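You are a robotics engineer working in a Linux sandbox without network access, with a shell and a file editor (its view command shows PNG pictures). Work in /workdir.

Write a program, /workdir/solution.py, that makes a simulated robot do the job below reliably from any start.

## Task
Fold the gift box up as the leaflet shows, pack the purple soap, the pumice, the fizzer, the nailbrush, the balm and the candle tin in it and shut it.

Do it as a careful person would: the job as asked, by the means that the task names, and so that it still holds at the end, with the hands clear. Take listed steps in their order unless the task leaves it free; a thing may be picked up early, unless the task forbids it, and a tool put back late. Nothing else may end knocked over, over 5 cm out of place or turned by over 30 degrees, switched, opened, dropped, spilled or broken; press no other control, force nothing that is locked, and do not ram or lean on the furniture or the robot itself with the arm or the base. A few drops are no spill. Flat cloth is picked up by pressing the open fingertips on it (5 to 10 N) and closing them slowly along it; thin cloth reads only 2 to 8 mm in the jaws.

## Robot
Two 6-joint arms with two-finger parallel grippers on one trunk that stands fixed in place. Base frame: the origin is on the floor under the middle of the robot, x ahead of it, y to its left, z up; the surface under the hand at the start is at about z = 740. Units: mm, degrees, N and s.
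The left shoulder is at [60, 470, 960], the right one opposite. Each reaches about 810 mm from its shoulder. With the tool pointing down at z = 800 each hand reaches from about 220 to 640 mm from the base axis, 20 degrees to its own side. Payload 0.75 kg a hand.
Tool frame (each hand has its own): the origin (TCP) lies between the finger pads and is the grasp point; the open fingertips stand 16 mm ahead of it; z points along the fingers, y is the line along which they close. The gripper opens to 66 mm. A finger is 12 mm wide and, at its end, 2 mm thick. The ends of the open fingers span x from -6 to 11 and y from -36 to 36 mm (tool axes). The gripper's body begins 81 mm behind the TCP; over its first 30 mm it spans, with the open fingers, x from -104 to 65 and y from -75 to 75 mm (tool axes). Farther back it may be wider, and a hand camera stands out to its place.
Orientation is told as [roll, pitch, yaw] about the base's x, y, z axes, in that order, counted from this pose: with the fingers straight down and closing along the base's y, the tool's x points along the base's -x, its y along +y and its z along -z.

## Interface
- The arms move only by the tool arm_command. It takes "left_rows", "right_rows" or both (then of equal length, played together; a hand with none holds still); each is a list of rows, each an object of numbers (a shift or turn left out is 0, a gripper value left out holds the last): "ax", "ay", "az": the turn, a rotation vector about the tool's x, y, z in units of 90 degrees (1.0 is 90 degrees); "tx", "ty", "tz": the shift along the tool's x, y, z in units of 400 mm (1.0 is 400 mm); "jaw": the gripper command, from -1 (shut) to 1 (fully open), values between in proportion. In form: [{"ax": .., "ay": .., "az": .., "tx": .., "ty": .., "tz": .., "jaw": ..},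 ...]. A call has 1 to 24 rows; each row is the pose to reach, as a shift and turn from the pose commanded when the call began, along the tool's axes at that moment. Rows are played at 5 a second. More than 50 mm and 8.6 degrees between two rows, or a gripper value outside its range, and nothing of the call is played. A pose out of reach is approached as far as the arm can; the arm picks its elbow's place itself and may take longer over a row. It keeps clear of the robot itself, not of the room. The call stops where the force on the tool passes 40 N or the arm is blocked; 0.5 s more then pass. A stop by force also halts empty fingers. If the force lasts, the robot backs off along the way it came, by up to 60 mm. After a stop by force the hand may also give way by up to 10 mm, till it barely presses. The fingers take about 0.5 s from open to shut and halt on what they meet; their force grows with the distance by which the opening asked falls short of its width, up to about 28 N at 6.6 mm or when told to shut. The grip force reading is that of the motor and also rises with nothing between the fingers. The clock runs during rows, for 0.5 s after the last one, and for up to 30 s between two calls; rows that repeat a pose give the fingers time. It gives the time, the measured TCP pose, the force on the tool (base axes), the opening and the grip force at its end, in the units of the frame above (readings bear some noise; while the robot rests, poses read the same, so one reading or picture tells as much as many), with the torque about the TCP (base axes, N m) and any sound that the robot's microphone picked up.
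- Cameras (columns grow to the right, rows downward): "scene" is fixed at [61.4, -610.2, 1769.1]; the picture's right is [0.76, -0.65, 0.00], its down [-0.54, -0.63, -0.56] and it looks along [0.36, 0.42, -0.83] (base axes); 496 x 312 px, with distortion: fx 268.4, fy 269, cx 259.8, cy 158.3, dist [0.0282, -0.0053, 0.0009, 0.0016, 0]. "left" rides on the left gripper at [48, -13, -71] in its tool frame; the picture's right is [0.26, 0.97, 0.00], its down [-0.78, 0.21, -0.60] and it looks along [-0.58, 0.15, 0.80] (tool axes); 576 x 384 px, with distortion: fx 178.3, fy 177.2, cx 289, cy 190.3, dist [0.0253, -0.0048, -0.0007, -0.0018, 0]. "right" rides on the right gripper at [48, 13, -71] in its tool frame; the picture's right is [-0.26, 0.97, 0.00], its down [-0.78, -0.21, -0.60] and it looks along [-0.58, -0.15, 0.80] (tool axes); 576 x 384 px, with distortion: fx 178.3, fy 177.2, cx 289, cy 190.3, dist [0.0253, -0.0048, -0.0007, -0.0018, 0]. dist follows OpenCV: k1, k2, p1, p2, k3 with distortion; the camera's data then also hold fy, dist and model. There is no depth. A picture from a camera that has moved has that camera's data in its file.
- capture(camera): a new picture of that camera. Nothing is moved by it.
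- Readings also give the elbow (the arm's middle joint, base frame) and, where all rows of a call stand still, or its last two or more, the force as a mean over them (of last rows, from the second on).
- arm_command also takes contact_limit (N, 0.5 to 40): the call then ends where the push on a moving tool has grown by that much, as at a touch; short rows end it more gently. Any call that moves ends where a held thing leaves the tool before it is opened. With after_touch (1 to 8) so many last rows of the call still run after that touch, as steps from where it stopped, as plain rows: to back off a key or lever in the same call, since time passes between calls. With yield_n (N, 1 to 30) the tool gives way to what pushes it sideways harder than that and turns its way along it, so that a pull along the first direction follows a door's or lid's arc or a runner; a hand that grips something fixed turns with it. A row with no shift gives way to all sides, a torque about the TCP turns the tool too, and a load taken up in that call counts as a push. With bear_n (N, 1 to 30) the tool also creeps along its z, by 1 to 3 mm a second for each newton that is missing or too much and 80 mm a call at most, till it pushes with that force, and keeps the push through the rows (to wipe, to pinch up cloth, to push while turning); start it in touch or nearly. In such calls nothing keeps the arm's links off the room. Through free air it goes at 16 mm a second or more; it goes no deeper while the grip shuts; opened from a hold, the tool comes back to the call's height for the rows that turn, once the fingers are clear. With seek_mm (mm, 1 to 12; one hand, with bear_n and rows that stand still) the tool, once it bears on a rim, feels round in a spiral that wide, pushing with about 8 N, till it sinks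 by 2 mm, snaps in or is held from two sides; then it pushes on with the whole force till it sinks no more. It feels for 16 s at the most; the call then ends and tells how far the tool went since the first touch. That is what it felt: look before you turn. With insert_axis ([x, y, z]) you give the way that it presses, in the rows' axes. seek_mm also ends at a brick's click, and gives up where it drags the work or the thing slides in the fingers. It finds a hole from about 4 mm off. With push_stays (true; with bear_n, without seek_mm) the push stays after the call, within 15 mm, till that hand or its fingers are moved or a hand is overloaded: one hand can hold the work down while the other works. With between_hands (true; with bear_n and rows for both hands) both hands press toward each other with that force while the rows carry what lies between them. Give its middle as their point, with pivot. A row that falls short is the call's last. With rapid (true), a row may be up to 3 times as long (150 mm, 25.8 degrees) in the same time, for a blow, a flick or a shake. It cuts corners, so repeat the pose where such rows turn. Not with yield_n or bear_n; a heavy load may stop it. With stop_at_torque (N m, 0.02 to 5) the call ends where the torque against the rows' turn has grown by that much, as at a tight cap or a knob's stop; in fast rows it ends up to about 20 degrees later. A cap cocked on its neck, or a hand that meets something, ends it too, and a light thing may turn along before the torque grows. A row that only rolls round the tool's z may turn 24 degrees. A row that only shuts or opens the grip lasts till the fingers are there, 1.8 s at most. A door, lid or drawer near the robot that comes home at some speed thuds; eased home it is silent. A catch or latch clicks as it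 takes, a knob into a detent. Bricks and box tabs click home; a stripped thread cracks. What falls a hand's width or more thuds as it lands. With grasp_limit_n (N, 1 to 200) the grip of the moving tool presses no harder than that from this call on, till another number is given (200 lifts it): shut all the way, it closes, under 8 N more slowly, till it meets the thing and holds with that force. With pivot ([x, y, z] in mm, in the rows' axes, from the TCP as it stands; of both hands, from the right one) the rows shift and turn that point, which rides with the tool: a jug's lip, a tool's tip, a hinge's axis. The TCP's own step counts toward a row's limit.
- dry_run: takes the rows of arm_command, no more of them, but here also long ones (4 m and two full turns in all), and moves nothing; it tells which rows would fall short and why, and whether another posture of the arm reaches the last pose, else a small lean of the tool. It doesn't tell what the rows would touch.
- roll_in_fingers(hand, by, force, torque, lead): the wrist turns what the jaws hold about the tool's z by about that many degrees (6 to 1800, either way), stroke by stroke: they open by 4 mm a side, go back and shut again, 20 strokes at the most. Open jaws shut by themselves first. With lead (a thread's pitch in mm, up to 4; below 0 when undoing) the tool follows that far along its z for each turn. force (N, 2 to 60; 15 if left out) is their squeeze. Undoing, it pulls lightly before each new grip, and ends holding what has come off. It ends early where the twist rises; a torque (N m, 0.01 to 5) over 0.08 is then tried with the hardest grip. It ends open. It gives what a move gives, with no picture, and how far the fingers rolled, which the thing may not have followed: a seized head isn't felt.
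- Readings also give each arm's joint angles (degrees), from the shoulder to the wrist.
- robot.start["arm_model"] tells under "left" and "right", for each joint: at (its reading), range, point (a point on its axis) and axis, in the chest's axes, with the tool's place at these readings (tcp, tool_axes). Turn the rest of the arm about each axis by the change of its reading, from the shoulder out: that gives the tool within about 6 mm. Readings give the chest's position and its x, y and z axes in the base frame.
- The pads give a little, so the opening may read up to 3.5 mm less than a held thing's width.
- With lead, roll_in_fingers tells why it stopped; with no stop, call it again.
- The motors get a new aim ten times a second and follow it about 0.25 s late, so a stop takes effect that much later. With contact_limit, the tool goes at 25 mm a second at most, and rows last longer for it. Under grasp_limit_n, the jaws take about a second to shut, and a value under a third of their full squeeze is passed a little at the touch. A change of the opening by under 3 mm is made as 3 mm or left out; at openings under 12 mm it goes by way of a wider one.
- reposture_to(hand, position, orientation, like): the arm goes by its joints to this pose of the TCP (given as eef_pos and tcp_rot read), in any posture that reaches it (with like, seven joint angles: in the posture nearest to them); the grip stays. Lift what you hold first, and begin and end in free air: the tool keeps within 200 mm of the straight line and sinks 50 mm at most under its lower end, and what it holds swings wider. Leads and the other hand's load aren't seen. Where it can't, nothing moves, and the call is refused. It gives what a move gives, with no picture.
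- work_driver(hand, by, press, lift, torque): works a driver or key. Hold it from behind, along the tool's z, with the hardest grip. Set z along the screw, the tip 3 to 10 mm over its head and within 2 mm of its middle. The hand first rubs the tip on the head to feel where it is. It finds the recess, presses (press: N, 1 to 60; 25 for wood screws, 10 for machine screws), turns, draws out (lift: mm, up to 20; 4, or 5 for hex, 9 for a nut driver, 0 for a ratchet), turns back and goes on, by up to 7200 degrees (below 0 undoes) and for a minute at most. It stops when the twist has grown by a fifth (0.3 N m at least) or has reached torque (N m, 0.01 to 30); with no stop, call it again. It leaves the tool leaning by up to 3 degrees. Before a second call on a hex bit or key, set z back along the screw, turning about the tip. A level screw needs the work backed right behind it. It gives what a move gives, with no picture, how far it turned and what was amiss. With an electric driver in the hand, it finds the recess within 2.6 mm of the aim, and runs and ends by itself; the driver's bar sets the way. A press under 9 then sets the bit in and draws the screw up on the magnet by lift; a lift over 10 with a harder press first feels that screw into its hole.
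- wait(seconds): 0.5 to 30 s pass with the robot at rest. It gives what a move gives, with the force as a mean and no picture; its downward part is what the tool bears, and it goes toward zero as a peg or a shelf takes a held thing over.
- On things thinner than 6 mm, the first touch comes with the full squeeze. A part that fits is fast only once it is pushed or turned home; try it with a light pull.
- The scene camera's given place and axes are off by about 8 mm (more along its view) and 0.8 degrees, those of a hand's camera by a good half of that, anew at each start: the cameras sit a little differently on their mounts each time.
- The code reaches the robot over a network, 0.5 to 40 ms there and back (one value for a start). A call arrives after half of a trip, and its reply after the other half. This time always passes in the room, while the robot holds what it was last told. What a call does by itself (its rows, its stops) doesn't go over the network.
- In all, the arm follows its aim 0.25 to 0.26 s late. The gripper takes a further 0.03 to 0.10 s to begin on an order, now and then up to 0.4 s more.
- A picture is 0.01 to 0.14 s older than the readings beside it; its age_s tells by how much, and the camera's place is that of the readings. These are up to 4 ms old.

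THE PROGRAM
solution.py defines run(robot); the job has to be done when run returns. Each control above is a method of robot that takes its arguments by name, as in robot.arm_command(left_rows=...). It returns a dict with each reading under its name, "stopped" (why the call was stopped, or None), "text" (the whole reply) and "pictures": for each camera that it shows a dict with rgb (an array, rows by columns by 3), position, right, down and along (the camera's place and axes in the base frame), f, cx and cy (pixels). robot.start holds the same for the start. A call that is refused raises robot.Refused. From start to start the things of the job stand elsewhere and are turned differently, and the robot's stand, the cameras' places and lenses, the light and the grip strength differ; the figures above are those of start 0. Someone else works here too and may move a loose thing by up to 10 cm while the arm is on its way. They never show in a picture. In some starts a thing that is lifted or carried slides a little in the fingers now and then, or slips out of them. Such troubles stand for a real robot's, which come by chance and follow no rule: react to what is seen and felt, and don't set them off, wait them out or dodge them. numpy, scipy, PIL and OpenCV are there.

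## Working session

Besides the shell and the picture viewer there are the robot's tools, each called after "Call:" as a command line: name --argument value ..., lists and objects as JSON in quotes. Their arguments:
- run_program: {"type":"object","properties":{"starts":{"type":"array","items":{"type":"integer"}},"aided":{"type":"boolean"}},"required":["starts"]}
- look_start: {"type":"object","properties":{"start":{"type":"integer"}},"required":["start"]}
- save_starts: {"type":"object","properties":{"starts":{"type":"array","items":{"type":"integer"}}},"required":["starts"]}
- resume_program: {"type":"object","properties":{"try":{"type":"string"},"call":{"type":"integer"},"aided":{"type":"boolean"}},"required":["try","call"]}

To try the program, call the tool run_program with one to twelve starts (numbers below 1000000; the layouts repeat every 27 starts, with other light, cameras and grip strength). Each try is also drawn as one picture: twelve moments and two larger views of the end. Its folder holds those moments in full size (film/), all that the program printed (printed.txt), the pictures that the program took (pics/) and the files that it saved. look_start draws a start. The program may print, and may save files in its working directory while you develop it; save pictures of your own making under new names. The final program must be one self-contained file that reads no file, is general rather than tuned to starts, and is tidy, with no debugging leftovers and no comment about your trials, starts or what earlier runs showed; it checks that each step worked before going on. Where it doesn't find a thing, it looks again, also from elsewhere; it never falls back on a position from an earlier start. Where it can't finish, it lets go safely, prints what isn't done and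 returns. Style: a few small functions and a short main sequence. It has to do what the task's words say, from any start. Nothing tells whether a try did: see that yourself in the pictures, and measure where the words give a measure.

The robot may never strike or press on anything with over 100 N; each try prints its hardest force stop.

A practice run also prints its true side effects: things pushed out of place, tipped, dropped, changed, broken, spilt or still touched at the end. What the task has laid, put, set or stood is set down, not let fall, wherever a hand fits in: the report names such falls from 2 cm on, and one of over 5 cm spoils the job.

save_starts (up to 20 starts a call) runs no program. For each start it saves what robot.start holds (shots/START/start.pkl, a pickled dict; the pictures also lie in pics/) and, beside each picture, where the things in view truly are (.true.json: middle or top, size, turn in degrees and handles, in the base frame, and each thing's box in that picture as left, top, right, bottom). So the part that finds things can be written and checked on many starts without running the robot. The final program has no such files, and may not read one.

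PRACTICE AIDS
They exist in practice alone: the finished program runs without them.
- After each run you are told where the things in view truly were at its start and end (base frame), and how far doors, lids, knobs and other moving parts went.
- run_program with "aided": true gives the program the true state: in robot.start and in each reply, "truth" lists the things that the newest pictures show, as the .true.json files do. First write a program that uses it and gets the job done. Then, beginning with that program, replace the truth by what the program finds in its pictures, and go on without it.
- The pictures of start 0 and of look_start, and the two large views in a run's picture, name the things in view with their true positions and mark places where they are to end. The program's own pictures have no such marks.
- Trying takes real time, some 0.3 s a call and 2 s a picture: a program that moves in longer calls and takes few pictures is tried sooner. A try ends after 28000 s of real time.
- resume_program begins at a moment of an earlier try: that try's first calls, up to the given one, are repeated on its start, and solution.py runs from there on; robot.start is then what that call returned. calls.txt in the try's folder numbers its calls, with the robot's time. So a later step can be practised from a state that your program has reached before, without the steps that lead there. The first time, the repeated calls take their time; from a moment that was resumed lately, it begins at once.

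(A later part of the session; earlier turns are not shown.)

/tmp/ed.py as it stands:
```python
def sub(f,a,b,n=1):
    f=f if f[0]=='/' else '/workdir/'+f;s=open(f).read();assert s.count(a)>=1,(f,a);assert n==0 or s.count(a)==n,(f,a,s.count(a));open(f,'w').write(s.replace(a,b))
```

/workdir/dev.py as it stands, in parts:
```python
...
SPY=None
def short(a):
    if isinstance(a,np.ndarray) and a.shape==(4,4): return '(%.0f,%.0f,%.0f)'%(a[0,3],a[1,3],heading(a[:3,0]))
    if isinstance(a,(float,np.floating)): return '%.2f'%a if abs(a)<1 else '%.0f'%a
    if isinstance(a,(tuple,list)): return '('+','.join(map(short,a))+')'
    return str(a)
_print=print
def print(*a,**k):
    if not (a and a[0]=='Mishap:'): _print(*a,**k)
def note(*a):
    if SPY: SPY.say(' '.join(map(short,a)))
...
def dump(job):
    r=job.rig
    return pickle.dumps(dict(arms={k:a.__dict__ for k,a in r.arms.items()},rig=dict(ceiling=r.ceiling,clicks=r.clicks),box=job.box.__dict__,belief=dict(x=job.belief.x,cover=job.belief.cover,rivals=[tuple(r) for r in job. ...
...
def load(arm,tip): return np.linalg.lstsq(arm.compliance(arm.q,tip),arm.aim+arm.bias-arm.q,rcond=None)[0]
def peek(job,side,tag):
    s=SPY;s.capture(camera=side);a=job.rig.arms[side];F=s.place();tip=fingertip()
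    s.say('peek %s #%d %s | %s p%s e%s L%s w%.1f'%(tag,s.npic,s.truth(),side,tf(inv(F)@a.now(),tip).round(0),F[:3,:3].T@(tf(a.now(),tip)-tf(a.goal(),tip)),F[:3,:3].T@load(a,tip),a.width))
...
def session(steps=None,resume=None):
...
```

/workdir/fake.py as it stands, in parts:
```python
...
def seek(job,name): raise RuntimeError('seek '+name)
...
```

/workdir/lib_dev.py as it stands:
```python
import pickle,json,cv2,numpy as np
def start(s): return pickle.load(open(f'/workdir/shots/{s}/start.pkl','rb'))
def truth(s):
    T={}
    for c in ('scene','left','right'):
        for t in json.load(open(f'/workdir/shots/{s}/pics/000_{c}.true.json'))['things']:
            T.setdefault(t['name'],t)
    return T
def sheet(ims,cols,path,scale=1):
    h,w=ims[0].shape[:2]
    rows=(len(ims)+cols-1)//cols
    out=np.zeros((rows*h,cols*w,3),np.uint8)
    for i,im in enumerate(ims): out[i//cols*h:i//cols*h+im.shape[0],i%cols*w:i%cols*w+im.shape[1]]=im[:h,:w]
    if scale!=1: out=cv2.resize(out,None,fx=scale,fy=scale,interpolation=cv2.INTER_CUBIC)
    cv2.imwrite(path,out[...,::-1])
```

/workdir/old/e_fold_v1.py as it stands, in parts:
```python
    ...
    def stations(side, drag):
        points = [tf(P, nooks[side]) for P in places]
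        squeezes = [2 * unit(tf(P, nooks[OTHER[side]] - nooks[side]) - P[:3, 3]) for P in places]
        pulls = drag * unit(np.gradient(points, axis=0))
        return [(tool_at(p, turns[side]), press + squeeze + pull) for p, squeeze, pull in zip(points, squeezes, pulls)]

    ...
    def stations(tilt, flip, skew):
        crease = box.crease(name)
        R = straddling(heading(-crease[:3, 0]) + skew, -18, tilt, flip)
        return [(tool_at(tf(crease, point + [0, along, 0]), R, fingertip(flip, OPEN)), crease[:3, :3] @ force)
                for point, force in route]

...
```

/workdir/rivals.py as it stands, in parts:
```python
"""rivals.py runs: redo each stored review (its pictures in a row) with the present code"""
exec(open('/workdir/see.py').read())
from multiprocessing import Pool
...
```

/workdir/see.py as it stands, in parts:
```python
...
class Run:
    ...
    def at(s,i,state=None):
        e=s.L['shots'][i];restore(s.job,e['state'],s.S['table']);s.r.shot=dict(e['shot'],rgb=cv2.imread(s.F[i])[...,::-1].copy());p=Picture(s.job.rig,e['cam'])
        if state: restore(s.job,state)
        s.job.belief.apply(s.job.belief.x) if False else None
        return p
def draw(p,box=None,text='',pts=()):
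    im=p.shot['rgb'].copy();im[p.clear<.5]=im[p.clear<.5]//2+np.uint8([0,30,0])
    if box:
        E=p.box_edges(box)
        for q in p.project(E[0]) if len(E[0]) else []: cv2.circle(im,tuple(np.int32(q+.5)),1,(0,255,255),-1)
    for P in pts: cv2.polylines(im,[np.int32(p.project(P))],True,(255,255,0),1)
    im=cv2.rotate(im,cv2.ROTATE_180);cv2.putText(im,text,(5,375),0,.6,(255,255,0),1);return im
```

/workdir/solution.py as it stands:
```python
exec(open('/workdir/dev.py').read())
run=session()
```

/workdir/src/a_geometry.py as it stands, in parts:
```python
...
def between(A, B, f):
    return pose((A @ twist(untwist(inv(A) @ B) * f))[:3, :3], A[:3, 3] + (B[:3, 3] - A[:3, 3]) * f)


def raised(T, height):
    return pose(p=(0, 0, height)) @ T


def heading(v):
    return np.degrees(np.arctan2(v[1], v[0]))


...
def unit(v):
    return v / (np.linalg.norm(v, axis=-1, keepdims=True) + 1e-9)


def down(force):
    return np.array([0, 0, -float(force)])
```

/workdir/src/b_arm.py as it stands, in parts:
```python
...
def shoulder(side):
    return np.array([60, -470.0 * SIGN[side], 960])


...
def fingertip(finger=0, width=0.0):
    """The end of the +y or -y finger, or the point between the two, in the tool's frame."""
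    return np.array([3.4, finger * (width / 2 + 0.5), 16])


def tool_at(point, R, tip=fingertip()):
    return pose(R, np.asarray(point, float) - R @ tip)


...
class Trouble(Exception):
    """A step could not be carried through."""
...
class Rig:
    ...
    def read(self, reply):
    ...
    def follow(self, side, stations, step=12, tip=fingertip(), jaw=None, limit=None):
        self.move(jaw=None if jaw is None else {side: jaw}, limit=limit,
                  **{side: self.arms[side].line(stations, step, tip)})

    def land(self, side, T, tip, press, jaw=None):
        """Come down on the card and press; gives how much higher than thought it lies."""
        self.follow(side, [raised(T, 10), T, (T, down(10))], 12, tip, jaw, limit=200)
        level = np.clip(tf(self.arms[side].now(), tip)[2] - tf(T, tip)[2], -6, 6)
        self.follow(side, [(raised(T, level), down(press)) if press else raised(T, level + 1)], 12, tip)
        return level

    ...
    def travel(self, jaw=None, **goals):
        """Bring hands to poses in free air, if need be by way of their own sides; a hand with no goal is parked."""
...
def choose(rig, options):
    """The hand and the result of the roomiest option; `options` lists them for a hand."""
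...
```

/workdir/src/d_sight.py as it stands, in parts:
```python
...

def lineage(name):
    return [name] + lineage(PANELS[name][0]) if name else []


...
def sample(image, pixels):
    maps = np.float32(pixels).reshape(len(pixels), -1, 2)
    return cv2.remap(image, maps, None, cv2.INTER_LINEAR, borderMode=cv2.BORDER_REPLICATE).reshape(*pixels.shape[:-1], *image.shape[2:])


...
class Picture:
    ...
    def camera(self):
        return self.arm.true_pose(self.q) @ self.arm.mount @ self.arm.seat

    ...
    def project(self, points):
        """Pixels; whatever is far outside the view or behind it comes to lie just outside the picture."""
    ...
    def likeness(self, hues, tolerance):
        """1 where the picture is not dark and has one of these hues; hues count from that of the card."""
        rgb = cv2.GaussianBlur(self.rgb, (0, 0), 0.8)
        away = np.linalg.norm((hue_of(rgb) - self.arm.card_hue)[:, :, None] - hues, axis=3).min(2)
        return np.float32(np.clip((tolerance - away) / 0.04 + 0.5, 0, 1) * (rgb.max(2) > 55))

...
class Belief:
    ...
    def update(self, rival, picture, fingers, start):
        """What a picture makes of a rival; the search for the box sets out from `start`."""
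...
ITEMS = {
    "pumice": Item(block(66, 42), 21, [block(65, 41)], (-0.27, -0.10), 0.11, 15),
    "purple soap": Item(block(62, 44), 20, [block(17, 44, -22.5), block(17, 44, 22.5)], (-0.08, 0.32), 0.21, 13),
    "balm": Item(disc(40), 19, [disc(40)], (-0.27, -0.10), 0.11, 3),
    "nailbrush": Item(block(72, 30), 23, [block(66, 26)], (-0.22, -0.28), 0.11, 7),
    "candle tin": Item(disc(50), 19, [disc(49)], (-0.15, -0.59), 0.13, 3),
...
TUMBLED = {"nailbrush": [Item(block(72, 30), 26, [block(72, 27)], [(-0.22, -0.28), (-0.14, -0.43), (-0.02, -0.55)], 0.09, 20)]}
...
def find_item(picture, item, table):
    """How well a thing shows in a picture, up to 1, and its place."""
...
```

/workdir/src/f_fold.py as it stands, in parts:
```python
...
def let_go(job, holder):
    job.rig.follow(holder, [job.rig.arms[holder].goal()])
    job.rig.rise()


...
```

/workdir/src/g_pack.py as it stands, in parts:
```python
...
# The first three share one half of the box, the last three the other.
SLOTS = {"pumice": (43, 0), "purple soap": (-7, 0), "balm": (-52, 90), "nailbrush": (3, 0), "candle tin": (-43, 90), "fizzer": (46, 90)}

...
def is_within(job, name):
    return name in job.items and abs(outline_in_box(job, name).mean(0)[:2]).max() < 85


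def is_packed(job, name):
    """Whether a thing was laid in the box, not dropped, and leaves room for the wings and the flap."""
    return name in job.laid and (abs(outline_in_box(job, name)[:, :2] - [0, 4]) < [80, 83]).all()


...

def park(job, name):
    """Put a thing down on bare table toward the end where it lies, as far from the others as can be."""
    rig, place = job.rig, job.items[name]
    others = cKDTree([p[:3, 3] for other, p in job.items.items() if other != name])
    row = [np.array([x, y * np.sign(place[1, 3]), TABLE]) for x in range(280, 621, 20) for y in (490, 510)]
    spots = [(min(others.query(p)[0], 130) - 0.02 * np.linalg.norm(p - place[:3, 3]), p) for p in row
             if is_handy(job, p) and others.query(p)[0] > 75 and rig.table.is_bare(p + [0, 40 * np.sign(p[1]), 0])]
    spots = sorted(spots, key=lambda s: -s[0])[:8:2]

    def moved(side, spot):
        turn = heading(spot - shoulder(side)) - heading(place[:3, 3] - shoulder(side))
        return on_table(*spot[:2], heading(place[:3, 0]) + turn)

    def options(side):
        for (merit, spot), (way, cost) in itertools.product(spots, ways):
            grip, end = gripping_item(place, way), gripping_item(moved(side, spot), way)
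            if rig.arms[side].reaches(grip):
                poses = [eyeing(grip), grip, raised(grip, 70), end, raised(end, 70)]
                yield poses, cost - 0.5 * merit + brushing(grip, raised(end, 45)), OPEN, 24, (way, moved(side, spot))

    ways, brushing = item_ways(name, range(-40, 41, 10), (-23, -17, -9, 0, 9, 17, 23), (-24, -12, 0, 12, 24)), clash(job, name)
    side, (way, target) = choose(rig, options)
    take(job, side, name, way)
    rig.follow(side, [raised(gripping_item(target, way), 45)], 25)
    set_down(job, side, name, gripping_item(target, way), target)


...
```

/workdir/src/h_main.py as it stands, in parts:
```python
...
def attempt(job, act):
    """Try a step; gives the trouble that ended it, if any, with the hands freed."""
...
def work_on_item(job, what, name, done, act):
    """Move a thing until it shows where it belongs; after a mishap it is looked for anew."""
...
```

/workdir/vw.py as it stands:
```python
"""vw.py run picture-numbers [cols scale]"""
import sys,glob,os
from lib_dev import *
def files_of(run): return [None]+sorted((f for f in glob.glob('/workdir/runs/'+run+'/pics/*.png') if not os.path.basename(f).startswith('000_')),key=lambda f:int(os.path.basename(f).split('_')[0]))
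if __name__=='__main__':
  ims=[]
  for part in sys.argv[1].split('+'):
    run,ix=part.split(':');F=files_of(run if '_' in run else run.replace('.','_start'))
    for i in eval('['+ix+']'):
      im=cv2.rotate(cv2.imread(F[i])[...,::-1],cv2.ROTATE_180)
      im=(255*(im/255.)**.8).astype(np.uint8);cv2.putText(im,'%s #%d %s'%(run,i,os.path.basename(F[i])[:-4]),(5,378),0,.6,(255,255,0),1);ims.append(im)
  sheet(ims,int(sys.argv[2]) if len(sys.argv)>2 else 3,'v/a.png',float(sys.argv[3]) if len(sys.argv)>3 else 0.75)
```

```bash
cd /workdir; cat > /tmp/h3.py <<'E'
exec(open('/workdir/see.py').read())
R=Run('082.279');ims=[]
for i in range(28,max(R.L['shots'])+1):
    p=R.at(i);c=np.array([[223,-393,763.]]);eye=p.camera()[:3,3]
    if p.arm.side=='left': continue
    r=[find_item(p,it,R.job.rig.table) for it in (ITEMS['nailbrush'],TUMBLED['nailbrush'][0])]
    _print(i,' '.join('%.2f %s'%(s,short(P)) for s,P in r),'px',p.project(c)[0],'clear %.1f'%sample(p.clear,p.project(c))[0],'slant %.2f'%(np.linalg.norm(c[0]-eye)/(eye-c[0])[2]))
    it=ITEMS['nailbrush']
    if min(np.linalg.norm(P[:2,3]-c[0,:2]) for s,P in r)<30 and len(ims)<6:
        im=draw(p,None,'#%d'%i,[tf(r[0][1],it.patches[0]+[0,0,it.height])]);ims+=[im,cv2.rotate(np.uint8(255*p.likeness(it.hue,it.tolerance))[...,None].repeat(3,2),cv2.ROTATE_180)]
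sheet(ims,2,'v/a.png',0.9)
E
python3 /tmp/h3.py; grep -n -A8 -B6 "stopped in row" runs/082_start314/log.txt | cut -c1-230
```

```text
28 0.72 (233,-312,24) 0.71 (232,-312,27) px [210.5 109.4] clear 1.0 slant 1.19
29 0.46 (215,-400,33) 0.53 (215,-400,39) px [216.5 114.7] clear 1.0 slant 1.17
31 0.08 (145,-136,90) 0.07 (145,-131,90) px [-72.9 -28.2] clear 0.0 slant 1.66
33 0.50 (214,-395,27) 0.54 (213,-397,30) px [295.1  70.9] clear 1.0 slant 1.00
35 0.07 (623,-665,0) 0.16 (609,-496,66) px [ 254.2 -230.4] clear 0.0 slant 1.19
37 0.07 (565,-665,0) 0.06 (560,-665,0) px [ 279.1 -231.4] clear 0.0 slant 1.37
39 0.33 (217,-392,36) 0.26 (244,-399,141) px [348.  183.6] clear 1.0 slant 1.28
41 0.36 (236,-385,21) 0.32 (240,-383,27) px [401.1 338.9] clear 1.0 slant 1.65
43 0.08 (546,-152,87) 0.07 (145,-311,90) px [ 445.7 -155.8] clear 0.0 slant 1.20
45 0.11 (253,-83,90) 0.07 (145,-255,90) px [630.6 -50.6] clear 0.0 slant 1.38
47 0.07 (257,-665,0) 0.13 (188,-665,0) px [-91.7  -4.1] clear 0.0 slant 1.80
49 0.13 (251,48,90) 0.10 (238,57,90) px [520.  185.6] clear 0.0 slant 1.55
287- 753 1314 fit pack #151 l ok (97, 5) err(4,1,0) rim=97~8.0/85 inner=87~8.8/94
288- 753 1314 spot purple soap ok 0.79 (402,40,96) #151 true (398,41,-84) z753 tilt0
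289- 754 1316 == pack balm | box (398,8,-171) front=87 rim=97 inner=87 back=26 flap=67 s+=89 w+=93 be+=89 fe+=90 s-=89 w-=95 be-=91 fe-=89
290- 754 1316 score ((21,left))
291- 757 1320 spot balm ok 0.89 (540,512,0) #152 true (536,511,134) z749 tilt0
292- 763 1328 take balm left (150,0,0) level -1.4 w 38.2
293: 764 1330 TROUBLE stopped in row 3 (left hand): the held thing left the tool; the commanded pose is now the measured one
294- 768 1334 spot balm ok 0.92 (520,516,0) #153 true (518,515,130) z749 tilt0
295- 768 1334 == pack balm | box (398,8,-171) front=87 rim=97 inner=87 back=26 flap=67 s+=89 w+=93 be+=89 fe+=90 s-=89 w-=95 be-=91 fe-=89
296- 768 1334 score ((22,left))
297- 772 1338 spot balm ok 0.88 (521,516,0) #154 true (518,515,130) z749 tilt0
298- 778 1345 take balm left (180,0,0) level -1.3 w 38.2
299- 782 1356 fit pack #155 l ok (105, 22) err(3,2,0) rim=99~7.7/85 inner=86~8.7/94 fe-=81~2.2/90
300- 787 1361 set left -4 short 7.5 w 38.2
301- 791 1365 fit pack #156 l ok (121, 16) err(3,3,0) rim=100~7.7/85 inner=85~8.7/94 fe-=81~1.9/90
```

View /workdir/v/a.png

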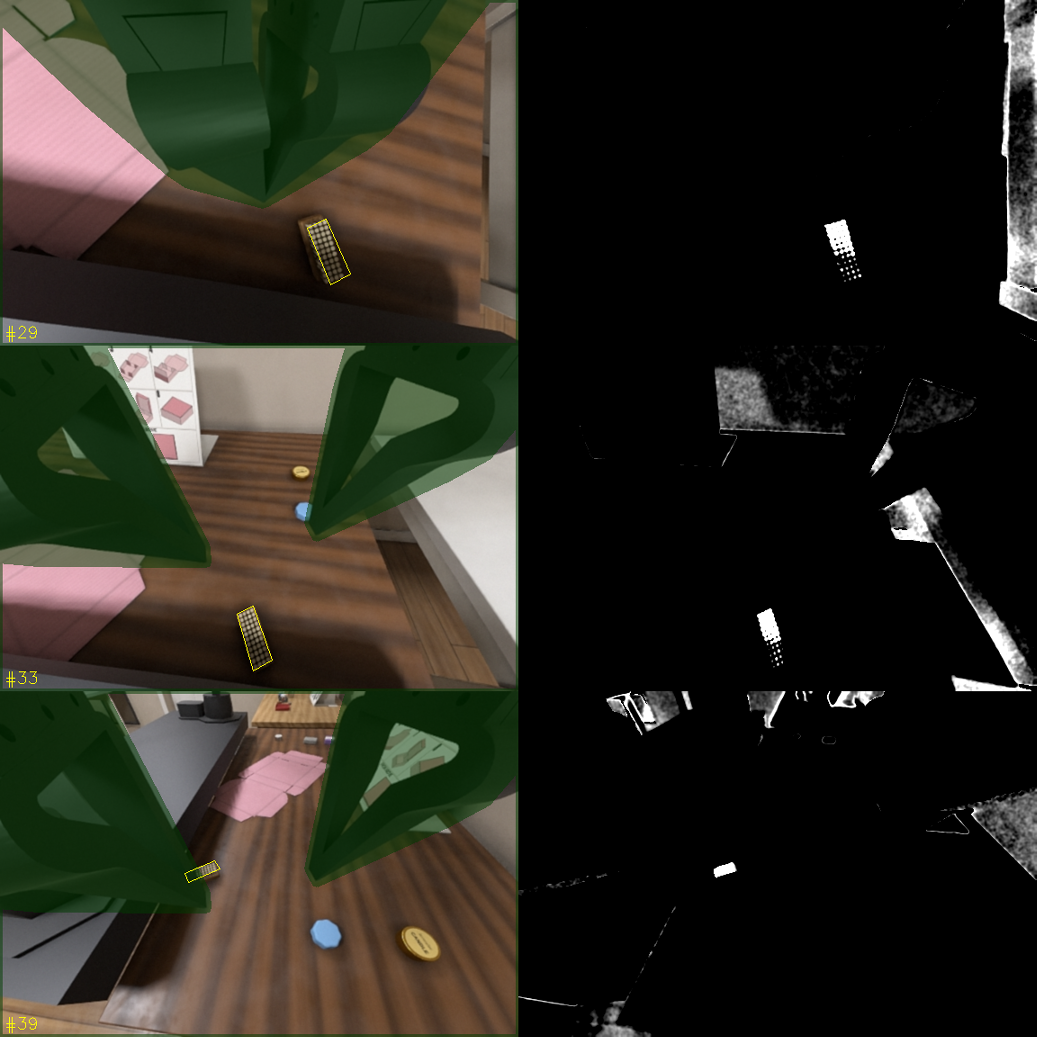

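```bash
cd /workdir; python3 - <<'E'
exec(open('/tmp/ed.py').read())
sub('src/d_sight.py','(rgb.max(2) > 55)','(rgb.max(2) > DARK)')
sub('src/d_sight.py','''def lineage(name):''','''DARK = 55


def lineage(name):''')
E
cat > /tmp/h4.py <<'E'
exec(open('/workdir/see.py').read())
import pickle
out=[]
for run in sys.argv[2:]:
    R=Run(run);S=R.S['marks'];state=S[min(S)][1];things=S[min(S)][3]
    idx=list(range(5,25))+([29,33] if run=='082.279' else [])
    for i in idx:
        p=R.at(i,state)
        for name,item in ITEMS.items():
            t=(things if i<25 else R.L['shots'][i]['things']).get(name)
            if not t: continue
            for DARK in (55,36,24):
                s,P=max((find_item(p,it,R.job.rig.table) for it in [item,*TUMBLED.get(name,[])]),key=lambda r:r[0])
                out.append((run,i,name,DARK,s,np.linalg.norm(P[:2,3]-t['centre'][:2]),P[0,3],P[1,3]))
pickle.dump(out,open(sys.argv[1],'wb'))
E
export OMP_NUM_THREADS=1; time (timeout 560 python3 /tmp/h4.py /tmp/o1.pkl 082.279 082.314 082.322 082.324 082.325 082.326 & timeout 560 python3 /tmp/h4.py /tmp/o2.pkl 082.327 082.330 082.332 082.335 082.338 082.339; wait)
python3 - <<'E'
import pickle,numpy as np
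o=pickle.load(open('/tmp/o1.pkl','rb'))+pickle.load(open('/tmp/o2.pkl','rb'))
for D in (55,36,24):
    print('DARK',D,[(r[1],round(float(r[4]),2),round(r[5])) for r in o if r[3]==D and r[1]>24 and r[2]=='nailbrush'])
    for n in sorted({r[2] for r in o}):
        rs=[r for r in o if r[3]==D and r[2]==n and r[1]<25]
        best=[max([r[4] for r in rs if r[0]==run and r[5]<25],default=0) for run in sorted({r[0] for r in rs})]
        f=sorted([r for r in rs if r[5]>=25],key=lambda r:-r[4])[:3]
        print('  %-12s true best min %.2f mean %.2f | false'%(n,min(best),np.mean(best)),' '.join('%.2f(%s#%d %.0f,%.0f)'%(r[4],r[0][4:],r[1],r[6],r[7]) for r in f))
E
```

```text
DARK 55 [(29, 0.53, 11), (33, 0.54, 11)]
  balm         true best min 0.80 mean 0.87 | false 0.53(326#19 249,196) 0.53(314#20 250,-190) 0.53(327#20 244,-193)
  candle tin   true best min 0.77 mean 0.84 | false 0.14(326#22 562,-132) 0.14(338#22 557,-132) 0.14(338#9 765,266)
  fizzer       true best min 0.83 mean 0.86 | false 0.14(339#22 327,-412) 0.14(338#15 644,178) 0.13(325#21 558,130)
  nailbrush    true best min 0.79 mean 0.84 | false 0.45(322#6 247,-626) 0.44(314#6 245,-626) 0.43(327#6 240,-625)
  pumice       true best min 0.82 mean 0.85 | false 0.69(314#15 237,244) 0.68(326#16 235,-236) 0.66(322#16 241,-240)
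  purple soap  true best min 0.76 mean 0.82 | false 0.40(338#17 326,343) 0.34(322#15 680,374) 0.19(327#23 334,364)
DARK 36 [(29, 0.65, 10), (33, 0.74, 10)]
  balm         true best min 0.80 mean 0.87 | false 0.54(314#20 250,-190) 0.54(314#19 248,196) 0.54(326#19 249,195)
  candle tin   true best min 0.77 mean 0.84 | false 0.14(326#22 562,-132) 0.14(338#22 557,-132) 0.14(338#9 765,266)
  fizzer       true best min 0.83 mean 0.86 | false 0.14(339#22 327,-412) 0.14(338#15 644,178) 0.13(325#21 558,130)
  nailbrush    true best min 0.79 mean 0.84 | false 0.45(322#6 247,-626) 0.44(314#6 245,-626) 0.43(327#6 240,-625)
  pumice       true best min 0.82 mean 0.85 | false 0.69(326#16 236,-235) 0.69(314#15 238,243) 0.66(322#16 243,-238)
  purple soap  true best min 0.76 mean 0.82 | false 0.39(338#17 327,343) 0.34(322#15 680,374) 0.19(327#23 334,364)
DARK 24 [(29, 0.68, 10), (33, 0.77, 9)]
  balm         true best min 0.80 mean 0.87 | false 0.57(332#20 286,-121) 0.55(314#20 250,-189) 0.54(314#19 248,196)
  candle tin   true best min 0.77 mean 0.84 | false 0.14(326#22 562,-132) 0.14(338#22 557,-132) 0.14(338#9 765,266)
  fizzer       true best min 0.83 mean 0.86 | false 0.14(339#22 327,-412) 0.14(338#15 644,178) 0.13(325#21 558,130)
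  nailbrush    true best min 0.79 mean 0.84 | false 0.45(322#6 247,-626) 0.44(314#6 245,-626) 0.43(327#6 240,-625)
  pumice       true best min 0.82 mean 0.85 | false 0.68(314#15 239,242) 0.67(326#16 237,-233) 0.66(322#16 243,-237)
  purple soap  true best min 0.76 mean 0.82 | false 0.39(338#17 327,343) 0.34(322#15 680,374) 0.19(327#23 334,364)
real	3m58.980s
user	7m41.370s
sys	0m4.156s
```

```bash
cd /workdir; cat > /tmp/e6.py <<'E'
exec(open('/tmp/ed.py').read())
sub('src/d_sight.py','(rgb.max(2) > DARK)','(rgb.max(2) > 30)')
sub('src/d_sight.py','''DARK = 55


def lineage(name):''','''def lineage(name):''')
f='src/g_pack.py'
sub(f,'''def park(job, name):
''','''def drag(job, name):
    """Press the fingertips on a thing that no grip gets at, and draw it toward where the hands have room."""
    rig, top = job.rig, job.items[name][:3, 3] + [0, 0, ITEMS[name].height]
    goal = top + 70 * unit([430, 450 * np.sign(top[1]), top[2]] - top)

    def stroke(side, tilt, swing, roll):
        turn = rz(heading(top - shoulder(side)) + swing)
        return [tool_at(point, turn @ ry(-a) @ DOWN @ rz(roll)) for point, a in ((top, tilt), (goal, 0.55 * tilt))]

    side, (start, end) = choose(rig, lambda side: [
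        ([raised(path[0], 90), *path], 0.3 * abs(way[0]), 0, 8, path)
        for way in itertools.product(range(-24, 57, 4), (-20, 0, 20), range(0, 360, 45)) for path in [stroke(side, *way)]])
    rig.travel(jaw={side: 0}, **{side: raised(start, 90)})
    rig.follow(side, [raised(start, 25)], 25)
    level = rig.land(side, start, fingertip(), 7)
    peek(job, side, "on top %.1f" % level)
    rig.follow(side, [(raised(end, level), down(7))], 8)
    let_go(job, side)
    job.seek(name)


def park(job, name):
''')
sub(f,'''    side, (way, target) = choose(rig, options)
''','''    try:
        side, (way, target) = choose(rig, options)
    except NoRoom:
        return drag(job, name)
''')
E
python3 /tmp/e6.py; sed -n 1,12p src/d_sight.py; printf "exec(open('/workdir/dev.py').read())\nrun=session([clear_table],('082_start324',63))\n" > solution.py
```

```text
# ---------------------------------------------------------------- seeing

NAMES = list(PANELS)
HULLS = [ConvexHull(PANELS[name][3]).equations for name in NAMES]
HULLS = np.array([np.resize(hull, (max(map(len, HULLS)), 3)) for hull in HULLS])
FINGER_CORNERS = np.array([(8.4, 0.7, 16.2), (17.4, 21.6, -29.7), (-1.7, 0.3, 15.7), (-24.7, 6.5, -48.8)])
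FINGER_HULL = np.array([*FINGER_CORNERS, (18, 5, -35), (22, 26, -35), (24, 27, -43), (18, 34, -56),
                        (18, 36, -70), (18, 5, -70), (-25, 6, -75)])


def lineage(name):
```

Call:
resume_program --try "082_start324" --call 63 --aided true

```text
start 324: the program ran to its end; ended at 196 s after 78 calls; force stops 0; side effects: none; picture: runs/083_start324/film.png
truly, at the start (base frame, mm): gift box middle [390.0, 13.0, 741.0], turned 12.0 degrees; purple soap middle [550.0, 255.0, 750.0], turned 81.0 degrees; gift box inside top [389.0, 14.0, 743.0], turned 12.0 degrees; pumice middle [572.0, 496.0, 750.0], turned 145.0 degrees; fizzer middle [681.0, -171.0, 749.0], turned 29.0 degrees; nailbrush middle [674.0, -369.0, 751.0], turned 100.0 degrees; balm middle [423.0, 543.0, 749.0], turned 128.0 degrees; candle tin middle [529.0, -372.0, 749.0], turned -107.0 degrees; gift box lid middle [342.0, 237.0, 741.0], turned to 0.0 degrees (shut 90.0, open 0.0); gift box back wall middle [365.0, 127.0, 741.0], turned to -0.0 degrees (shut 90.0, open 0.0); gift box right lid wing middle [441.0, 261.0, 741.0], turned to 0.0 degrees (shut 90.0, open 0.0); gift box left lid wing middle [242.0, 219.0, 741.0], turned to 0.0 degrees (shut 90.0, open 0.0); gift box right back ear middle [475.0, 150.0, 741.0], turned to 0.0 degrees (shut 90.0, open 0.0); gift box lid flap middle [320.0, 342.0, 741.0], turned to 0.0 degrees (shut 90.0, open 0.0); gift box left back ear middle [256.0, 104.0, 741.0], turned to 0.0 degrees (shut 90.0, open 0.0); gift box right side middle [499.0, 36.0, 741.0], turned to 0.0 degrees (shut 90.0, open 0.0)
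truly, at the end (base frame, mm): gift box middle [390.0, 13.0, 741.0], turned 12.0 degrees; purple soap middle [299.0, 488.0, 750.0], turned 106.0 degrees; gift box inside top [389.0, 14.0, 743.0], turned 12.0 degrees; pumice middle [572.0, 496.0, 750.0], turned 145.0 degrees; fizzer middle [624.0, -497.0, 749.0], turned 4.0 degrees; nailbrush middle [480.0, -498.0, 751.0], turned 89.0 degrees; balm middle [423.0, 543.0, 749.0], turned 128.0 degrees; candle tin middle [529.0, -372.0, 749.0], turned -107.0 degrees; gift box lid flap middle [320.0, 342.0, 741.0], turned to 0.0 degrees (shut 90.0, open 0.0); gift box lid middle [342.0, 237.0, 741.0], turned to 0.0 degrees (shut 90.0, open 0.0); gift box right lid wing middle [441.0, 261.0, 741.0], turned to 0.0 degrees (shut 90.0, open 0.0); gift box left lid wing middle [242.0, 219.0, 741.0], turned to 0.0 degrees (shut 90.0, open 0.0); gift box back wall middle [365.0, 127.0, 741.0], turned to -0.0 degrees (shut 90.0, open 0.0); gift box right back ear middle [475.0, 150.0, 741.0], turned to 0.0 degrees (shut 90.0, open 0.0); gift box left back ear middle [256.0, 104.0, 741.0], turned to 0.0 degrees (shut 90.0, open 0.0); gift box inner wall middle [426.0, -158.0, 741.0], turned to 0.0 degrees (shut 90.0, open 0.0)
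truly, parts that move: gift box lid turns from 90 (shut) to 0 (open) degrees: 0 at the start, 0 to 0 on the way, 0 at the end; gift box back wall turns from 90 (shut) to 0 (open) degrees: -0 at the start, -0 to -0 on the way, -0 at the end; gift box right lid wing turns from 90 (shut) to 0 (open) degrees: 0 at the start, 0 to 0 on the way, 0 at the end; gift box left lid wing turns from 90 (shut) to 0 (open) degrees: 0 at the start, 0 to 0 on the way, 0 at the end; gift box right back ear turns from 90 (shut) to 0 (open) degrees: 0 at the start, 0 to 0 on the way, 0 at the end; gift box lid flap turns from 90 (shut) to 0 (open) degrees: 0 at the start, 0 to 0 on the way, 0 at the end; gift box left back ear turns from 90 (shut) to 0 (open) degrees: 0 at the start, 0 to 0 on the way, 0 at the end; gift box right side turns from 90 (shut) to 0 (open) degrees: 0 at the start, 0 to 0 on the way, 0 at the end
DONE t=196 cpu=15
```

```bash
cd /workdir; cut -c1-190 runs/083_start324/log.txt | head -12; printf "exec(open('/workdir/dev.py').read())\nrun=session([clear_table],('082_start279',106))\n" > solution.py
```

```text
  63   76 == put aside fizzer | box (389,15,12) 
  63   76 score ((-4,right))
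  68   87 peek on top 3.5 #1 (390,13,12)  | right p[ 290. -262.   23.] e[ 0.7 -0.5  0.4] L[-3.4 -0.6 -5.8] w0.0
  88  107 spot fizzer ok 0.79 (681,-221,0) #10 true (682,-226,27) z749 tilt0
  88  107 == put aside fizzer | box (389,15,12) 
  88  107 score ((67,right))
  90  115 spot fizzer ok 0.85 (680,-220,0) #11 true (682,-226,27) z749 tilt0
  96  124 take fizzer right (90,-30,0) level 0.8 w 42.5
 103  133 set right -4 short 4.5 w 42.2
 106  137 == put aside nailbrush | box (389,15,12) 
 106  137 score ((55,right))
 108  143 spot nailbrush ok 0.79 (673,-361,99) #12 true (674,-369,100) z751 tilt0
```

Call:
resume_program --try "082_start279" --call 106 --aided true

```text
start 279: the program ran to its end; ended at 216 s after 38 calls; force stops 0; side effects: none; picture: runs/084_start279/film.png
truly, at the start (base frame, mm): gift box middle [394.0, 148.0, 741.0], turned 150.0 degrees; purple soap middle [615.0, 486.0, 750.0], turned -102.0 degrees; gift box inside top [393.0, 146.0, 743.0], turned 150.0 degrees; pumice middle [519.0, 473.0, 750.0], turned -13.0 degrees; fizzer middle [464.0, -285.0, 749.0], turned 152.0 degrees; nailbrush middle [241.0, -308.0, 751.0], turned -153.0 degrees; balm middle [713.0, 289.0, 749.0], turned -41.0 degrees; candle tin middle [337.0, -308.0, 749.0], turned -41.0 degrees; gift box front wall middle [451.0, 250.0, 741.0], turned to -0.0 degrees (shut 90.0, open 0.0); gift box right front ear middle [354.0, 305.0, 741.0], turned to -0.0 degrees (shut 90.0, open 0.0); gift box wall top middle [466.0, 275.0, 741.0], turned to -0.0 degrees (shut 90.0, open 0.0); gift box inner wall middle [480.0, 300.0, 741.0], turned to 0.0 degrees (shut 90.0, open 0.0); gift box right side middle [296.0, 203.0, 741.0], turned to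 0.0 degrees (shut 90.0, open 0.0); gift box left front ear middle [549.0, 195.0, 741.0], turned to -0.0 degrees (shut 90.0, open 0.0); gift box left side middle [491.0, 92.0, 741.0], turned to 0.0 degrees (shut 90.0, open 0.0); gift box back wall middle [336.0, 46.0, 741.0], turned to -0.0 degrees (shut 90.0, open 0.0)
truly, at the end (base frame, mm): gift box middle [394.0, 148.0, 741.0], turned 150.0 degrees; purple soap middle [615.0, 486.0, 750.0], turned -102.0 degrees; pumice middle [519.0, 473.0, 750.0], turned -13.0 degrees; fizzer middle [469.0, -486.0, 749.0], turned 125.0 degrees; nailbrush middle [291.0, -488.0, 751.0], turned 176.0 degrees; balm middle [353.0, 515.0, 749.0], turned -16.0 degrees; candle tin middle [609.0, -484.0, 749.0], turned -75.0 degrees; gift box right front ear middle [354.0, 305.0, 741.0], turned to -0.0 degrees (shut 90.0, open 0.0); gift box inner wall middle [480.0, 300.0, 741.0], turned to 0.0 degrees (shut 90.0, open 0.0); gift box wall top middle [466.0, 275.0, 741.0], turned to -0.0 degrees (shut 90.0, open 0.0); gift box front wall middle [451.0, 250.0, 741.0], turned to -0.0 degrees (shut 90.0, open 0.0); gift box right side middle [296.0, 203.0, 741.0], turned to 0.0 degrees (shut 90.0, open 0.0); gift box lid flap middle [228.0, -145.0, 741.0], turned to 0.0 degrees (shut 90.0, open 0.0); gift box left lid wing middle [368.0, -105.0, 741.0], turned to 0.0 degrees (shut 90.0, open 0.0); gift box left front ear middle [549.0, 195.0, 741.0], turned to -0.0 degrees (shut 90.0, open 0.0)
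truly, parts that move: gift box front wall turns from 90 (shut) to 0 (open) degrees: -0 at the start, -0 to -0 on the way, -0 at the end; gift box right front ear turns from 90 (shut) to 0 (open) degrees: -0 at the start, -0 to -0 on the way, -0 at the end; gift box wall top turns from 90 (shut) to 0 (open) degrees: -0 at the start, -0 to -0 on the way, -0 at the end; gift box inner wall turns from 90 (shut) to 0 (open) degrees: 0 at the start, 0 to 0 on the way, 0 at the end; gift box right side turns from 90 (shut) to 0 (open) degrees: 0 at the start, 0 to 0 on the way, 0 at the end; gift box left front ear turns from 90 (shut) to 0 (open) degrees: -0 at the start, -0 to -0 on the way, -0 at the end; gift box left side turns from 90 (shut) to 0 (open) degrees: 0 at the start, 0 to 0 on the way, 0 at the end; gift box back wall turns from 90 (shut) to 0 (open) degrees: -0 at the start, -0 to -0 on the way, -0 at the end
DONE t=216 cpu=11
```

```bash
cd /workdir; cut -c1-190 runs/084_start279/log.txt | head -24
```

```text
 106  157 == put aside nailbrush | box (394,141,149) 
 106  157 score ((72,right))
 108  164 spot nailbrush ok 0.75 (231,-312,27) #1 true (241,-308,-153) z751 tilt0
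 114  174 take nailbrush right (-90,-30,0) level 1.5 w 0.0
 114  174 TROUBLE the nailbrush is not held well
 126  188 spot nailbrush ok 0.77 (214,-395,27) #6 true (223,-393,-153) z751 tilt0
 126  188 == put aside nailbrush | box (394,141,149) 
 126  188 score ((63,right))
 128  195 spot nailbrush ok 0.72 (214,-395,27) #7 true (223,-393,-153) z751 tilt0
 134  203 take nailbrush right (-90,-30,0) level 1.3 w 29.2
 141  211 set right -4 short 3.9 w 29.2
```

```bash
cd /workdir; grep -h "== pack" runs/082_start314/log.txt runs/082_start339/log.txt | cut -c1-60; cat > droptest.py <<'E'
exec(open('/workdir/dev.py').read())
_follow=Rig.follow;DROPS={}
def follow(rig,side,stations,*a,**k):
    f=sys._getframe(1)
    if f.f_code.co_name=='pack' and len(rig.arms[side].load) and f.f_locals['name'] in DROPS:
        x=DROPS.pop(f.f_locals['name']);x=x if x>=0 else len(stations)-1+x;n=min(int(x),len(stations)-2)
        _follow(rig,side,stations[:n+1]+[between(stations[n],stations[n+1],x-n)],*a,**k)
        note('DROP at',tf(inv(SPY.job.box.place)@rig.arms[side].now(),fingertip()));rig.arms[side].load=rig.arms[side].load[:0]
        _follow(rig,side,[rig.arms[side].goal()]*3,jaw=[rig.arms[side].width+6]);raise Trouble('test drop')
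    return _follow(rig,side,stations,*a,**k)
Rig.follow=follow
def items(job):
    for name in SLOTS:
        trouble = attempt(job, lambda: work_on_item(job, "pack", name, lambda: is_packed(job, name), pack))
        if trouble and not is_within(job, name):
            raise trouble
E
cat > solution.py <<'E'
exec(open('/workdir/droptest.py').read())
DROPS.update({'pumice':-0.001,'purple soap':-0.55,'balm':-0.3,'nailbrush':2.3,'candle tin':3.5,'fizzer':4.2})
run=session([items,shut_box],('082_start314',int(open('/workdir/runs/082_start314/log.txt').read().split('== pack pumice')[0].split('\n')[-1].split()[0])))
E
```

```text
 708 1251 == pack pumice | box (402,10,-171) front=86 rim=95
 731 1284 == pack purple soap | box (398,9,-171) front=86 ri
 754 1316 == pack balm | box (398,8,-171) front=87 rim=97 in
 768 1334 == pack balm | box (398,8,-171) front=87 rim=97 in
 792 1371 == pack nailbrush | box (397,10,-171) front=88 rim
 815 1410 == pack candle tin | box (397,11,-171) front=88 ri
 840 1456 == pack fizzer | box (397,11,-171) front=87 rim=10
 562 1008 == pack pumice | box (401,2,-9) front=85 rim=85 in
 584 1045 == pack purple soap | box (408,1,-10) front=85 rim
 606 1081 == pack balm | box (411,0,-10) front=85 rim=85 inn
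 631 1124 == pack nailbrush | box (409,1,-10) front=86 rim=8
 653 1152 == pack candle tin | box (409,2,-10) front=87 rim=
 678 1189 == pack fizzer | box (409,2,-10) front=87 rim=86 i
```

Call:
resume_program --try "082_start314" --call 708 --aided true

```text
start 314: the program ran to its end; ended at 1477 s after 171 calls; force stops 0; side effects: gb pumice was dropped, not set down; pumice was let fall 6 cm into its place; balm was let fall 4 cm into its place; picture: runs/085_start314/film.png
truly, at the start (base frame, mm): gift box middle [491.0, 58.0, 741.0], turned 156.0 degrees; purple soap middle [338.0, 230.0, 750.0], turned -40.0 degrees; gift box inside top [490.0, 56.0, 743.0], turned 156.0 degrees; pumice middle [411.0, 473.0, 750.0], turned 34.0 degrees; fizzer middle [450.0, -383.0, 749.0], turned -104.0 degrees; nailbrush middle [687.0, -382.0, 751.0], turned -55.0 degrees; balm middle [408.0, 327.0, 749.0], turned 108.0 degrees; candle tin middle [556.0, -338.0, 749.0], turned 151.0 degrees; gift box lid middle [396.0, -151.0, 741.0], turned to 0.0 degrees (shut 90.0, open 0.0); gift box lid flap middle [352.0, -249.0, 741.0], turned to 0.0 degrees (shut 90.0, open 0.0); gift box left lid wing middle [487.0, -196.0, 741.0], turned to 0.0 degrees (shut 90.0, open 0.0); gift box right lid wing middle [302.0, -112.0, 741.0], turned to 0.0 degrees (shut 90.0, open 0.0); gift box back wall middle [442.0, -49.0, 741.0], turned to -0.0 degrees (shut 90.0, open 0.0); gift box left back ear middle [544.0, -95.0, 741.0], turned to 0.0 degrees (shut 90.0, open 0.0); gift box right side middle [388.0, 104.0, 741.0], turned to 0.0 degrees (shut 90.0, open 0.0); gift box right back ear middle [340.0, -2.0, 741.0], turned to 0.0 degrees (shut 90.0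, open 0.0)
truly, at the end (base frame, mm): gift box middle [385.0, 11.0, 741.0], turned -167.0 degrees; purple soap middle [386.0, 48.0, 753.0], turned 102.0 degrees; gift box inside top [386.0, 9.0, 743.0], turned -167.0 degrees; pumice middle [331.0, 34.0, 753.0], turned 104.0 degrees; fizzer middle [333.0, -493.0, 749.0], turned -120.0 degrees; nailbrush middle [617.0, -493.0, 751.0], turned -64.0 degrees; balm middle [422.0, 86.0, 763.0], turned 4.0 degrees; gift box lid flap middle [452.0, -273.0, 862.0], turned to 65.5 degrees (shut 90.0, open 0.0); gift box right lid wing middle [354.0, -211.0, 823.0], turned to 92.2 degrees (shut 90.0, open 0.0); gift box lid middle [434.0, -198.0, 803.0], turned to -2.2 degrees (shut 90.0, open 0.0); gift box left lid wing middle [511.0, -174.0, 823.0], turned to 95.5 degrees (shut 90.0, open 0.0); gift box wall top middle [365.0, 97.0, 793.0], turned to 84.9 degrees (shut 90.0, open 0.0); gift box front wall middle [364.0, 100.0, 767.0], turned to 89.5 degrees (shut 90.0, open 0.0); gift box inner wall middle [366.0, 93.0, 768.0], turned to 94.2 degrees (shut 90.0, open 0.0); gift box right back ear middle [349.0, -89.0, 768.0], turned to 88.9 degrees (shut 90.0, open 0.0); gift box back wall middle [411.0, -100.0, 754.0], turned to 28.0 degrees (shut 90.0, open 0.0)
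truly, parts that move: gift box lid turns from 90 (shut) to 0 (open) degrees: 0 at the start, -2.2 to 9.4 on the way, -2.2 at the end; gift box lid flap turns from 90 (shut) to 0 (open) degrees: 0 at the start, 0 to 140 on the way, 65.5 at the end; gift box left lid wing turns from 90 (shut) to 0 (open) degrees: 0 at the start, 0 to 161 on the way, 95.5 at the end; gift box right lid wing turns from 90 (shut) to 0 (open) degrees: 0 at the start, 0 to 159.5 on the way, 92.2 at the end; gift box back wall turns from 90 (shut) to 0 (open) degrees: -0 at the start, -0.6 to 28 on the way, 28 at the end; gift box left back ear turns from 90 (shut) to 0 (open) degrees: 0 at the start, -30.7 to 154 on the way, 89 at the end; gift box right side turns from 90 (shut) to 0 (open) degrees: 0 at the start, 0 to 153.5 on the way, 88.9 at the end; gift box right back ear turns from 90 (shut) to 0 (open) degrees: 0 at the start, -45.2 to 153.7 on the way, 88.9 at the end
FAILED at pack balm : Trouble('the balm is not to be seen') t=1477 cpu=12
```

```bash
cd /workdir; grep -v " fit \| peek \| score " runs/085_start314/log.txt | sed 's/front=.*//' | cut -c1-150 | head -100
```

```text
 708 1252 == pack pumice | box (402,10,-171) 
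 711 1257 spot pumice ok 0.86 (413,473,33) #1 true (411,473,34) z750 tilt0
 717 1265 take pumice left (-90,0,0) level -0.5 w 41.1
 720 1272 DROP at [ 43.9 -35.8  71.9]
 721 1274 TROUBLE test drop
 725 1278 spot pumice ok 0.87 (351,41,102) #2 true (351,39,100) z753 tilt0
 725 1278 == pack pumice | box (402,10,-171) 
 727 1279 spot pumice ok 0.85 (352,39,102) #3 true (351,39,100) z753 tilt0
 733 1287 take pumice left (-90,0,0) level -0.4 w 41.0
 741 1295 set left -4 short 8.7 w 41.0
 745 1299 spot pumice ok 0.85 (341,38,102) #5 true (339,36,102) z753 tilt0
 746 1300 == pack purple soap | box (392,11,-168) 
 749 1304 spot purple soap ok 0.77 (276,492,6) #6 true (272,489,7) z750 tilt0
 755 1312 take purple soap left (90,0,0) level -0.3 w 43.2
 756 1315 TROUBLE stopped in row 3 (left hand): the held thing left the tool; the commanded pose is now the measured one
 760 1320 spot purple soap ok 0.80 (274,497,9) #7 true (270,495,9) z750 tilt0
 760 1320 == pack purple soap | box (392,11,-168) 
 764 1322 spot purple soap ok 0.75 (275,497,9) #8 true (270,495,9) z750 tilt0
 770 1330 take purple soap left (-90,0,0) level -0.4 w 43.0
 773 1338 DROP at [   6.3 -103.5   73.8]
 774 1339 TROUBLE test drop
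 778 1343 spot purple soap ok 0.86 (354,166,105) #9 true (348,164,104) z750 tilt180
 778 1343 == pack purple soap | box (392,11,-168) 
 780 1352 spot purple soap ok 0.83 (353,165,105) #10 true (348,164,104) z750 tilt180
 786 1360 take purple soap left (90,0,0) level -0.6 w 43.2
 793 1370 set left -4 short 4.6 w 43.4
 801 1379 == pack purple soap | box (391,14,-167) 
 803 1381 spot purple soap ok 0.80 (359,490,153) #13 true (355,489,154) z750 tilt180
 809 1389 take purple soap left (90,0,0) level -0.5 w 43.2
 810 1391 TROUBLE stopped in row 3 (left hand): the held thing left the tool; the commanded pose is now the measured one
 814 1395 spot purple soap ok 0.84 (359,493,156) #14 true (356,492,155) z750 tilt180
 814 1395 == pack purple soap | box (391,14,-167) 
 818 1398 spot purple soap ok 0.79 (361,493,156) #15 true (356,492,155) z750 tilt180
 824 1406 take purple soap left (90,0,0) level -0.4 w 43.4
 832 1417 set left -4 short 7.0 w 43.2
 836 1421 spot purple soap ok 0.84 (391,47,102) #17 true (386,48,102) z753 tilt180
 837 1423 == pack balm | box (389,12,-167) 
 841 1428 spot balm ok 0.89 (540,512,0) #18 true (536,511,134) z749 tilt0
 847 1436 take balm left (180,0,0) level -1.3 w 38.4
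 850 1445 DROP at [-51.7 -74.3  71.3]
 851 1447 TROUBLE test drop
 879 1477 spot balm BAD 0.55 (387,45,0) #31 true (422,86,4) z763 tilt100
 879 1477 TROUBLE the balm is not to be seen
 879 1477 Traceback (most recent call last):
  File "<string>", line 107, in run
  File "<string>", line 16, in items
  File "/workdir/src/h_main.py", line 17, in attempt
    act()
    ~~~^^
  File "<string>", line 14, in <lambda>
  File "/workdir/src/h_main.py", line 63, in work_on_item
    job.seek(name)
    ~~~~~~~~^^^^^^
  File "/workdir/src/e_look.py", line 110, in seek
    raise Trouble("the %s is not to be seen" % name)
<run_path>.Trouble: the balm is not to be seen
```

```bash
cd /workdir; cat > solution.py <<'E'
exec(open('/workdir/droptest.py').read())
DROPS.update({'nailbrush':2.5,'candle tin':3.6,'fizzer':4.15})
SLOTS={k:SLOTS[k] for k in list(SLOTS)[3:]+list(SLOTS)[:3]}
def three(job):
    for name in list(SLOTS)[:3]: work_on_item(job, "pack", name, lambda: is_packed(job, name), pack)
run=session([three],('082_start314',708))
E
```

```text
(no output)
```

Call:
resume_program --try "082_start314" --call 708 --aided true

```text
start 314: the program ran to its end; ended at 1577 s after 196 calls; force stops 0; side effects: none; picture: runs/086_start314/film.png
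truly, at the start (base frame, mm): gift box middle [491.0, 58.0, 741.0], turned 156.0 degrees; purple soap middle [338.0, 230.0, 750.0], turned -40.0 degrees; gift box inside top [490.0, 56.0, 743.0], turned 156.0 degrees; pumice middle [411.0, 473.0, 750.0], turned 34.0 degrees; fizzer middle [450.0, -383.0, 749.0], turned -104.0 degrees; nailbrush middle [687.0, -382.0, 751.0], turned -55.0 degrees; balm middle [408.0, 327.0, 749.0], turned 108.0 degrees; candle tin middle [556.0, -338.0, 749.0], turned 151.0 degrees; gift box lid middle [396.0, -151.0, 741.0], turned to 0.0 degrees (shut 90.0, open 0.0); gift box lid flap middle [352.0, -249.0, 741.0], turned to 0.0 degrees (shut 90.0, open 0.0); gift box left lid wing middle [487.0, -196.0, 741.0], turned to 0.0 degrees (shut 90.0, open 0.0); gift box right lid wing middle [302.0, -112.0, 741.0], turned to 0.0 degrees (shut 90.0, open 0.0); gift box back wall middle [442.0, -49.0, 741.0], turned to -0.0 degrees (shut 90.0, open 0.0); gift box left back ear middle [544.0, -95.0, 741.0], turned to 0.0 degrees (shut 90.0, open 0.0); gift box right side middle [388.0, 104.0, 741.0], turned to 0.0 degrees (shut 90.0, open 0.0); gift box right back ear middle [340.0, -2.0, 741.0], turned to 0.0 degrees (shut 90.0, open 0.0)
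truly, at the end (base frame, mm): gift box middle [389.0, -11.0, 741.0], turned -157.0 degrees; purple soap middle [272.0, 489.0, 750.0], turned 7.0 degrees; gift box inside top [390.0, -13.0, 743.0], turned -157.0 degrees; pumice middle [411.0, 473.0, 750.0], turned 34.0 degrees; fizzer middle [503.0, -150.0, 753.0], turned 114.0 degrees; nailbrush middle [402.0, -45.0, 754.0], turned -67.0 degrees; balm middle [536.0, 511.0, 749.0], turned 134.0 degrees; candle tin middle [448.0, -30.0, 752.0], turned -164.0 degrees; gift box lid flap middle [515.0, -310.0, 761.0], turned to 65.5 degrees (shut 90.0, open 0.0); gift box right lid wing middle [405.0, -257.0, 761.0], turned to 92.2 degrees (shut 90.0, open 0.0); gift box lid middle [478.0, -223.0, 742.0], turned to -0.0 degrees (shut 90.0, open 0.0); gift box left lid wing middle [553.0, -195.0, 761.0], turned to 95.5 degrees (shut 90.0, open 0.0); gift box back wall middle [435.0, -119.0, 742.0], turned to 0.0 degrees (shut 90.0, open 0.0); gift box right back ear middle [370.0, -116.0, 767.0], turned to 88.9 degrees (shut 90.0, open 0.0); gift box left back ear middle [479.0, -73.0, 768.0], turned to 82.6 degrees (shut 90.0, open 0.0); gift box right side middle [309.0, -45.0, 767.0], turned to 89.2 degrees (shut 90.0, open 0.0)
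truly, parts that move: gift box lid turns from 90 (shut) to 0 (open) degrees: 0 at the start, -2.2 to 0 on the way, -0 at the end; gift box lid flap turns from 90 (shut) to 0 (open) degrees: 0 at the start, 0 to 65.5 on the way, 65.5 at the end; gift box left lid wing turns from 90 (shut) to 0 (open) degrees: 0 at the start, 0 to 95.6 on the way, 95.5 at the end; gift box right lid wing turns from 90 (shut) to 0 (open) degrees: 0 at the start, 0 to 92.2 on the way, 92.2 at the end; gift box back wall turns from 90 (shut) to 0 (open) degrees: -0 at the start, -0 to 27.5 on the way, 0 at the end; gift box left back ear turns from 90 (shut) to 0 (open) degrees: 0 at the start, 0 to 89.1 on the way, 82.6 at the end; gift box right side turns from 90 (shut) to 0 (open) degrees: 0 at the start, 0 to 89.2 on the way, 89.2 at the end; gift box right back ear turns from 90 (shut) to 0 (open) degrees: 0 at the start, 0 to 88.9 on the way, 88.9 at the end
DONE t=1577 cpu=31
```

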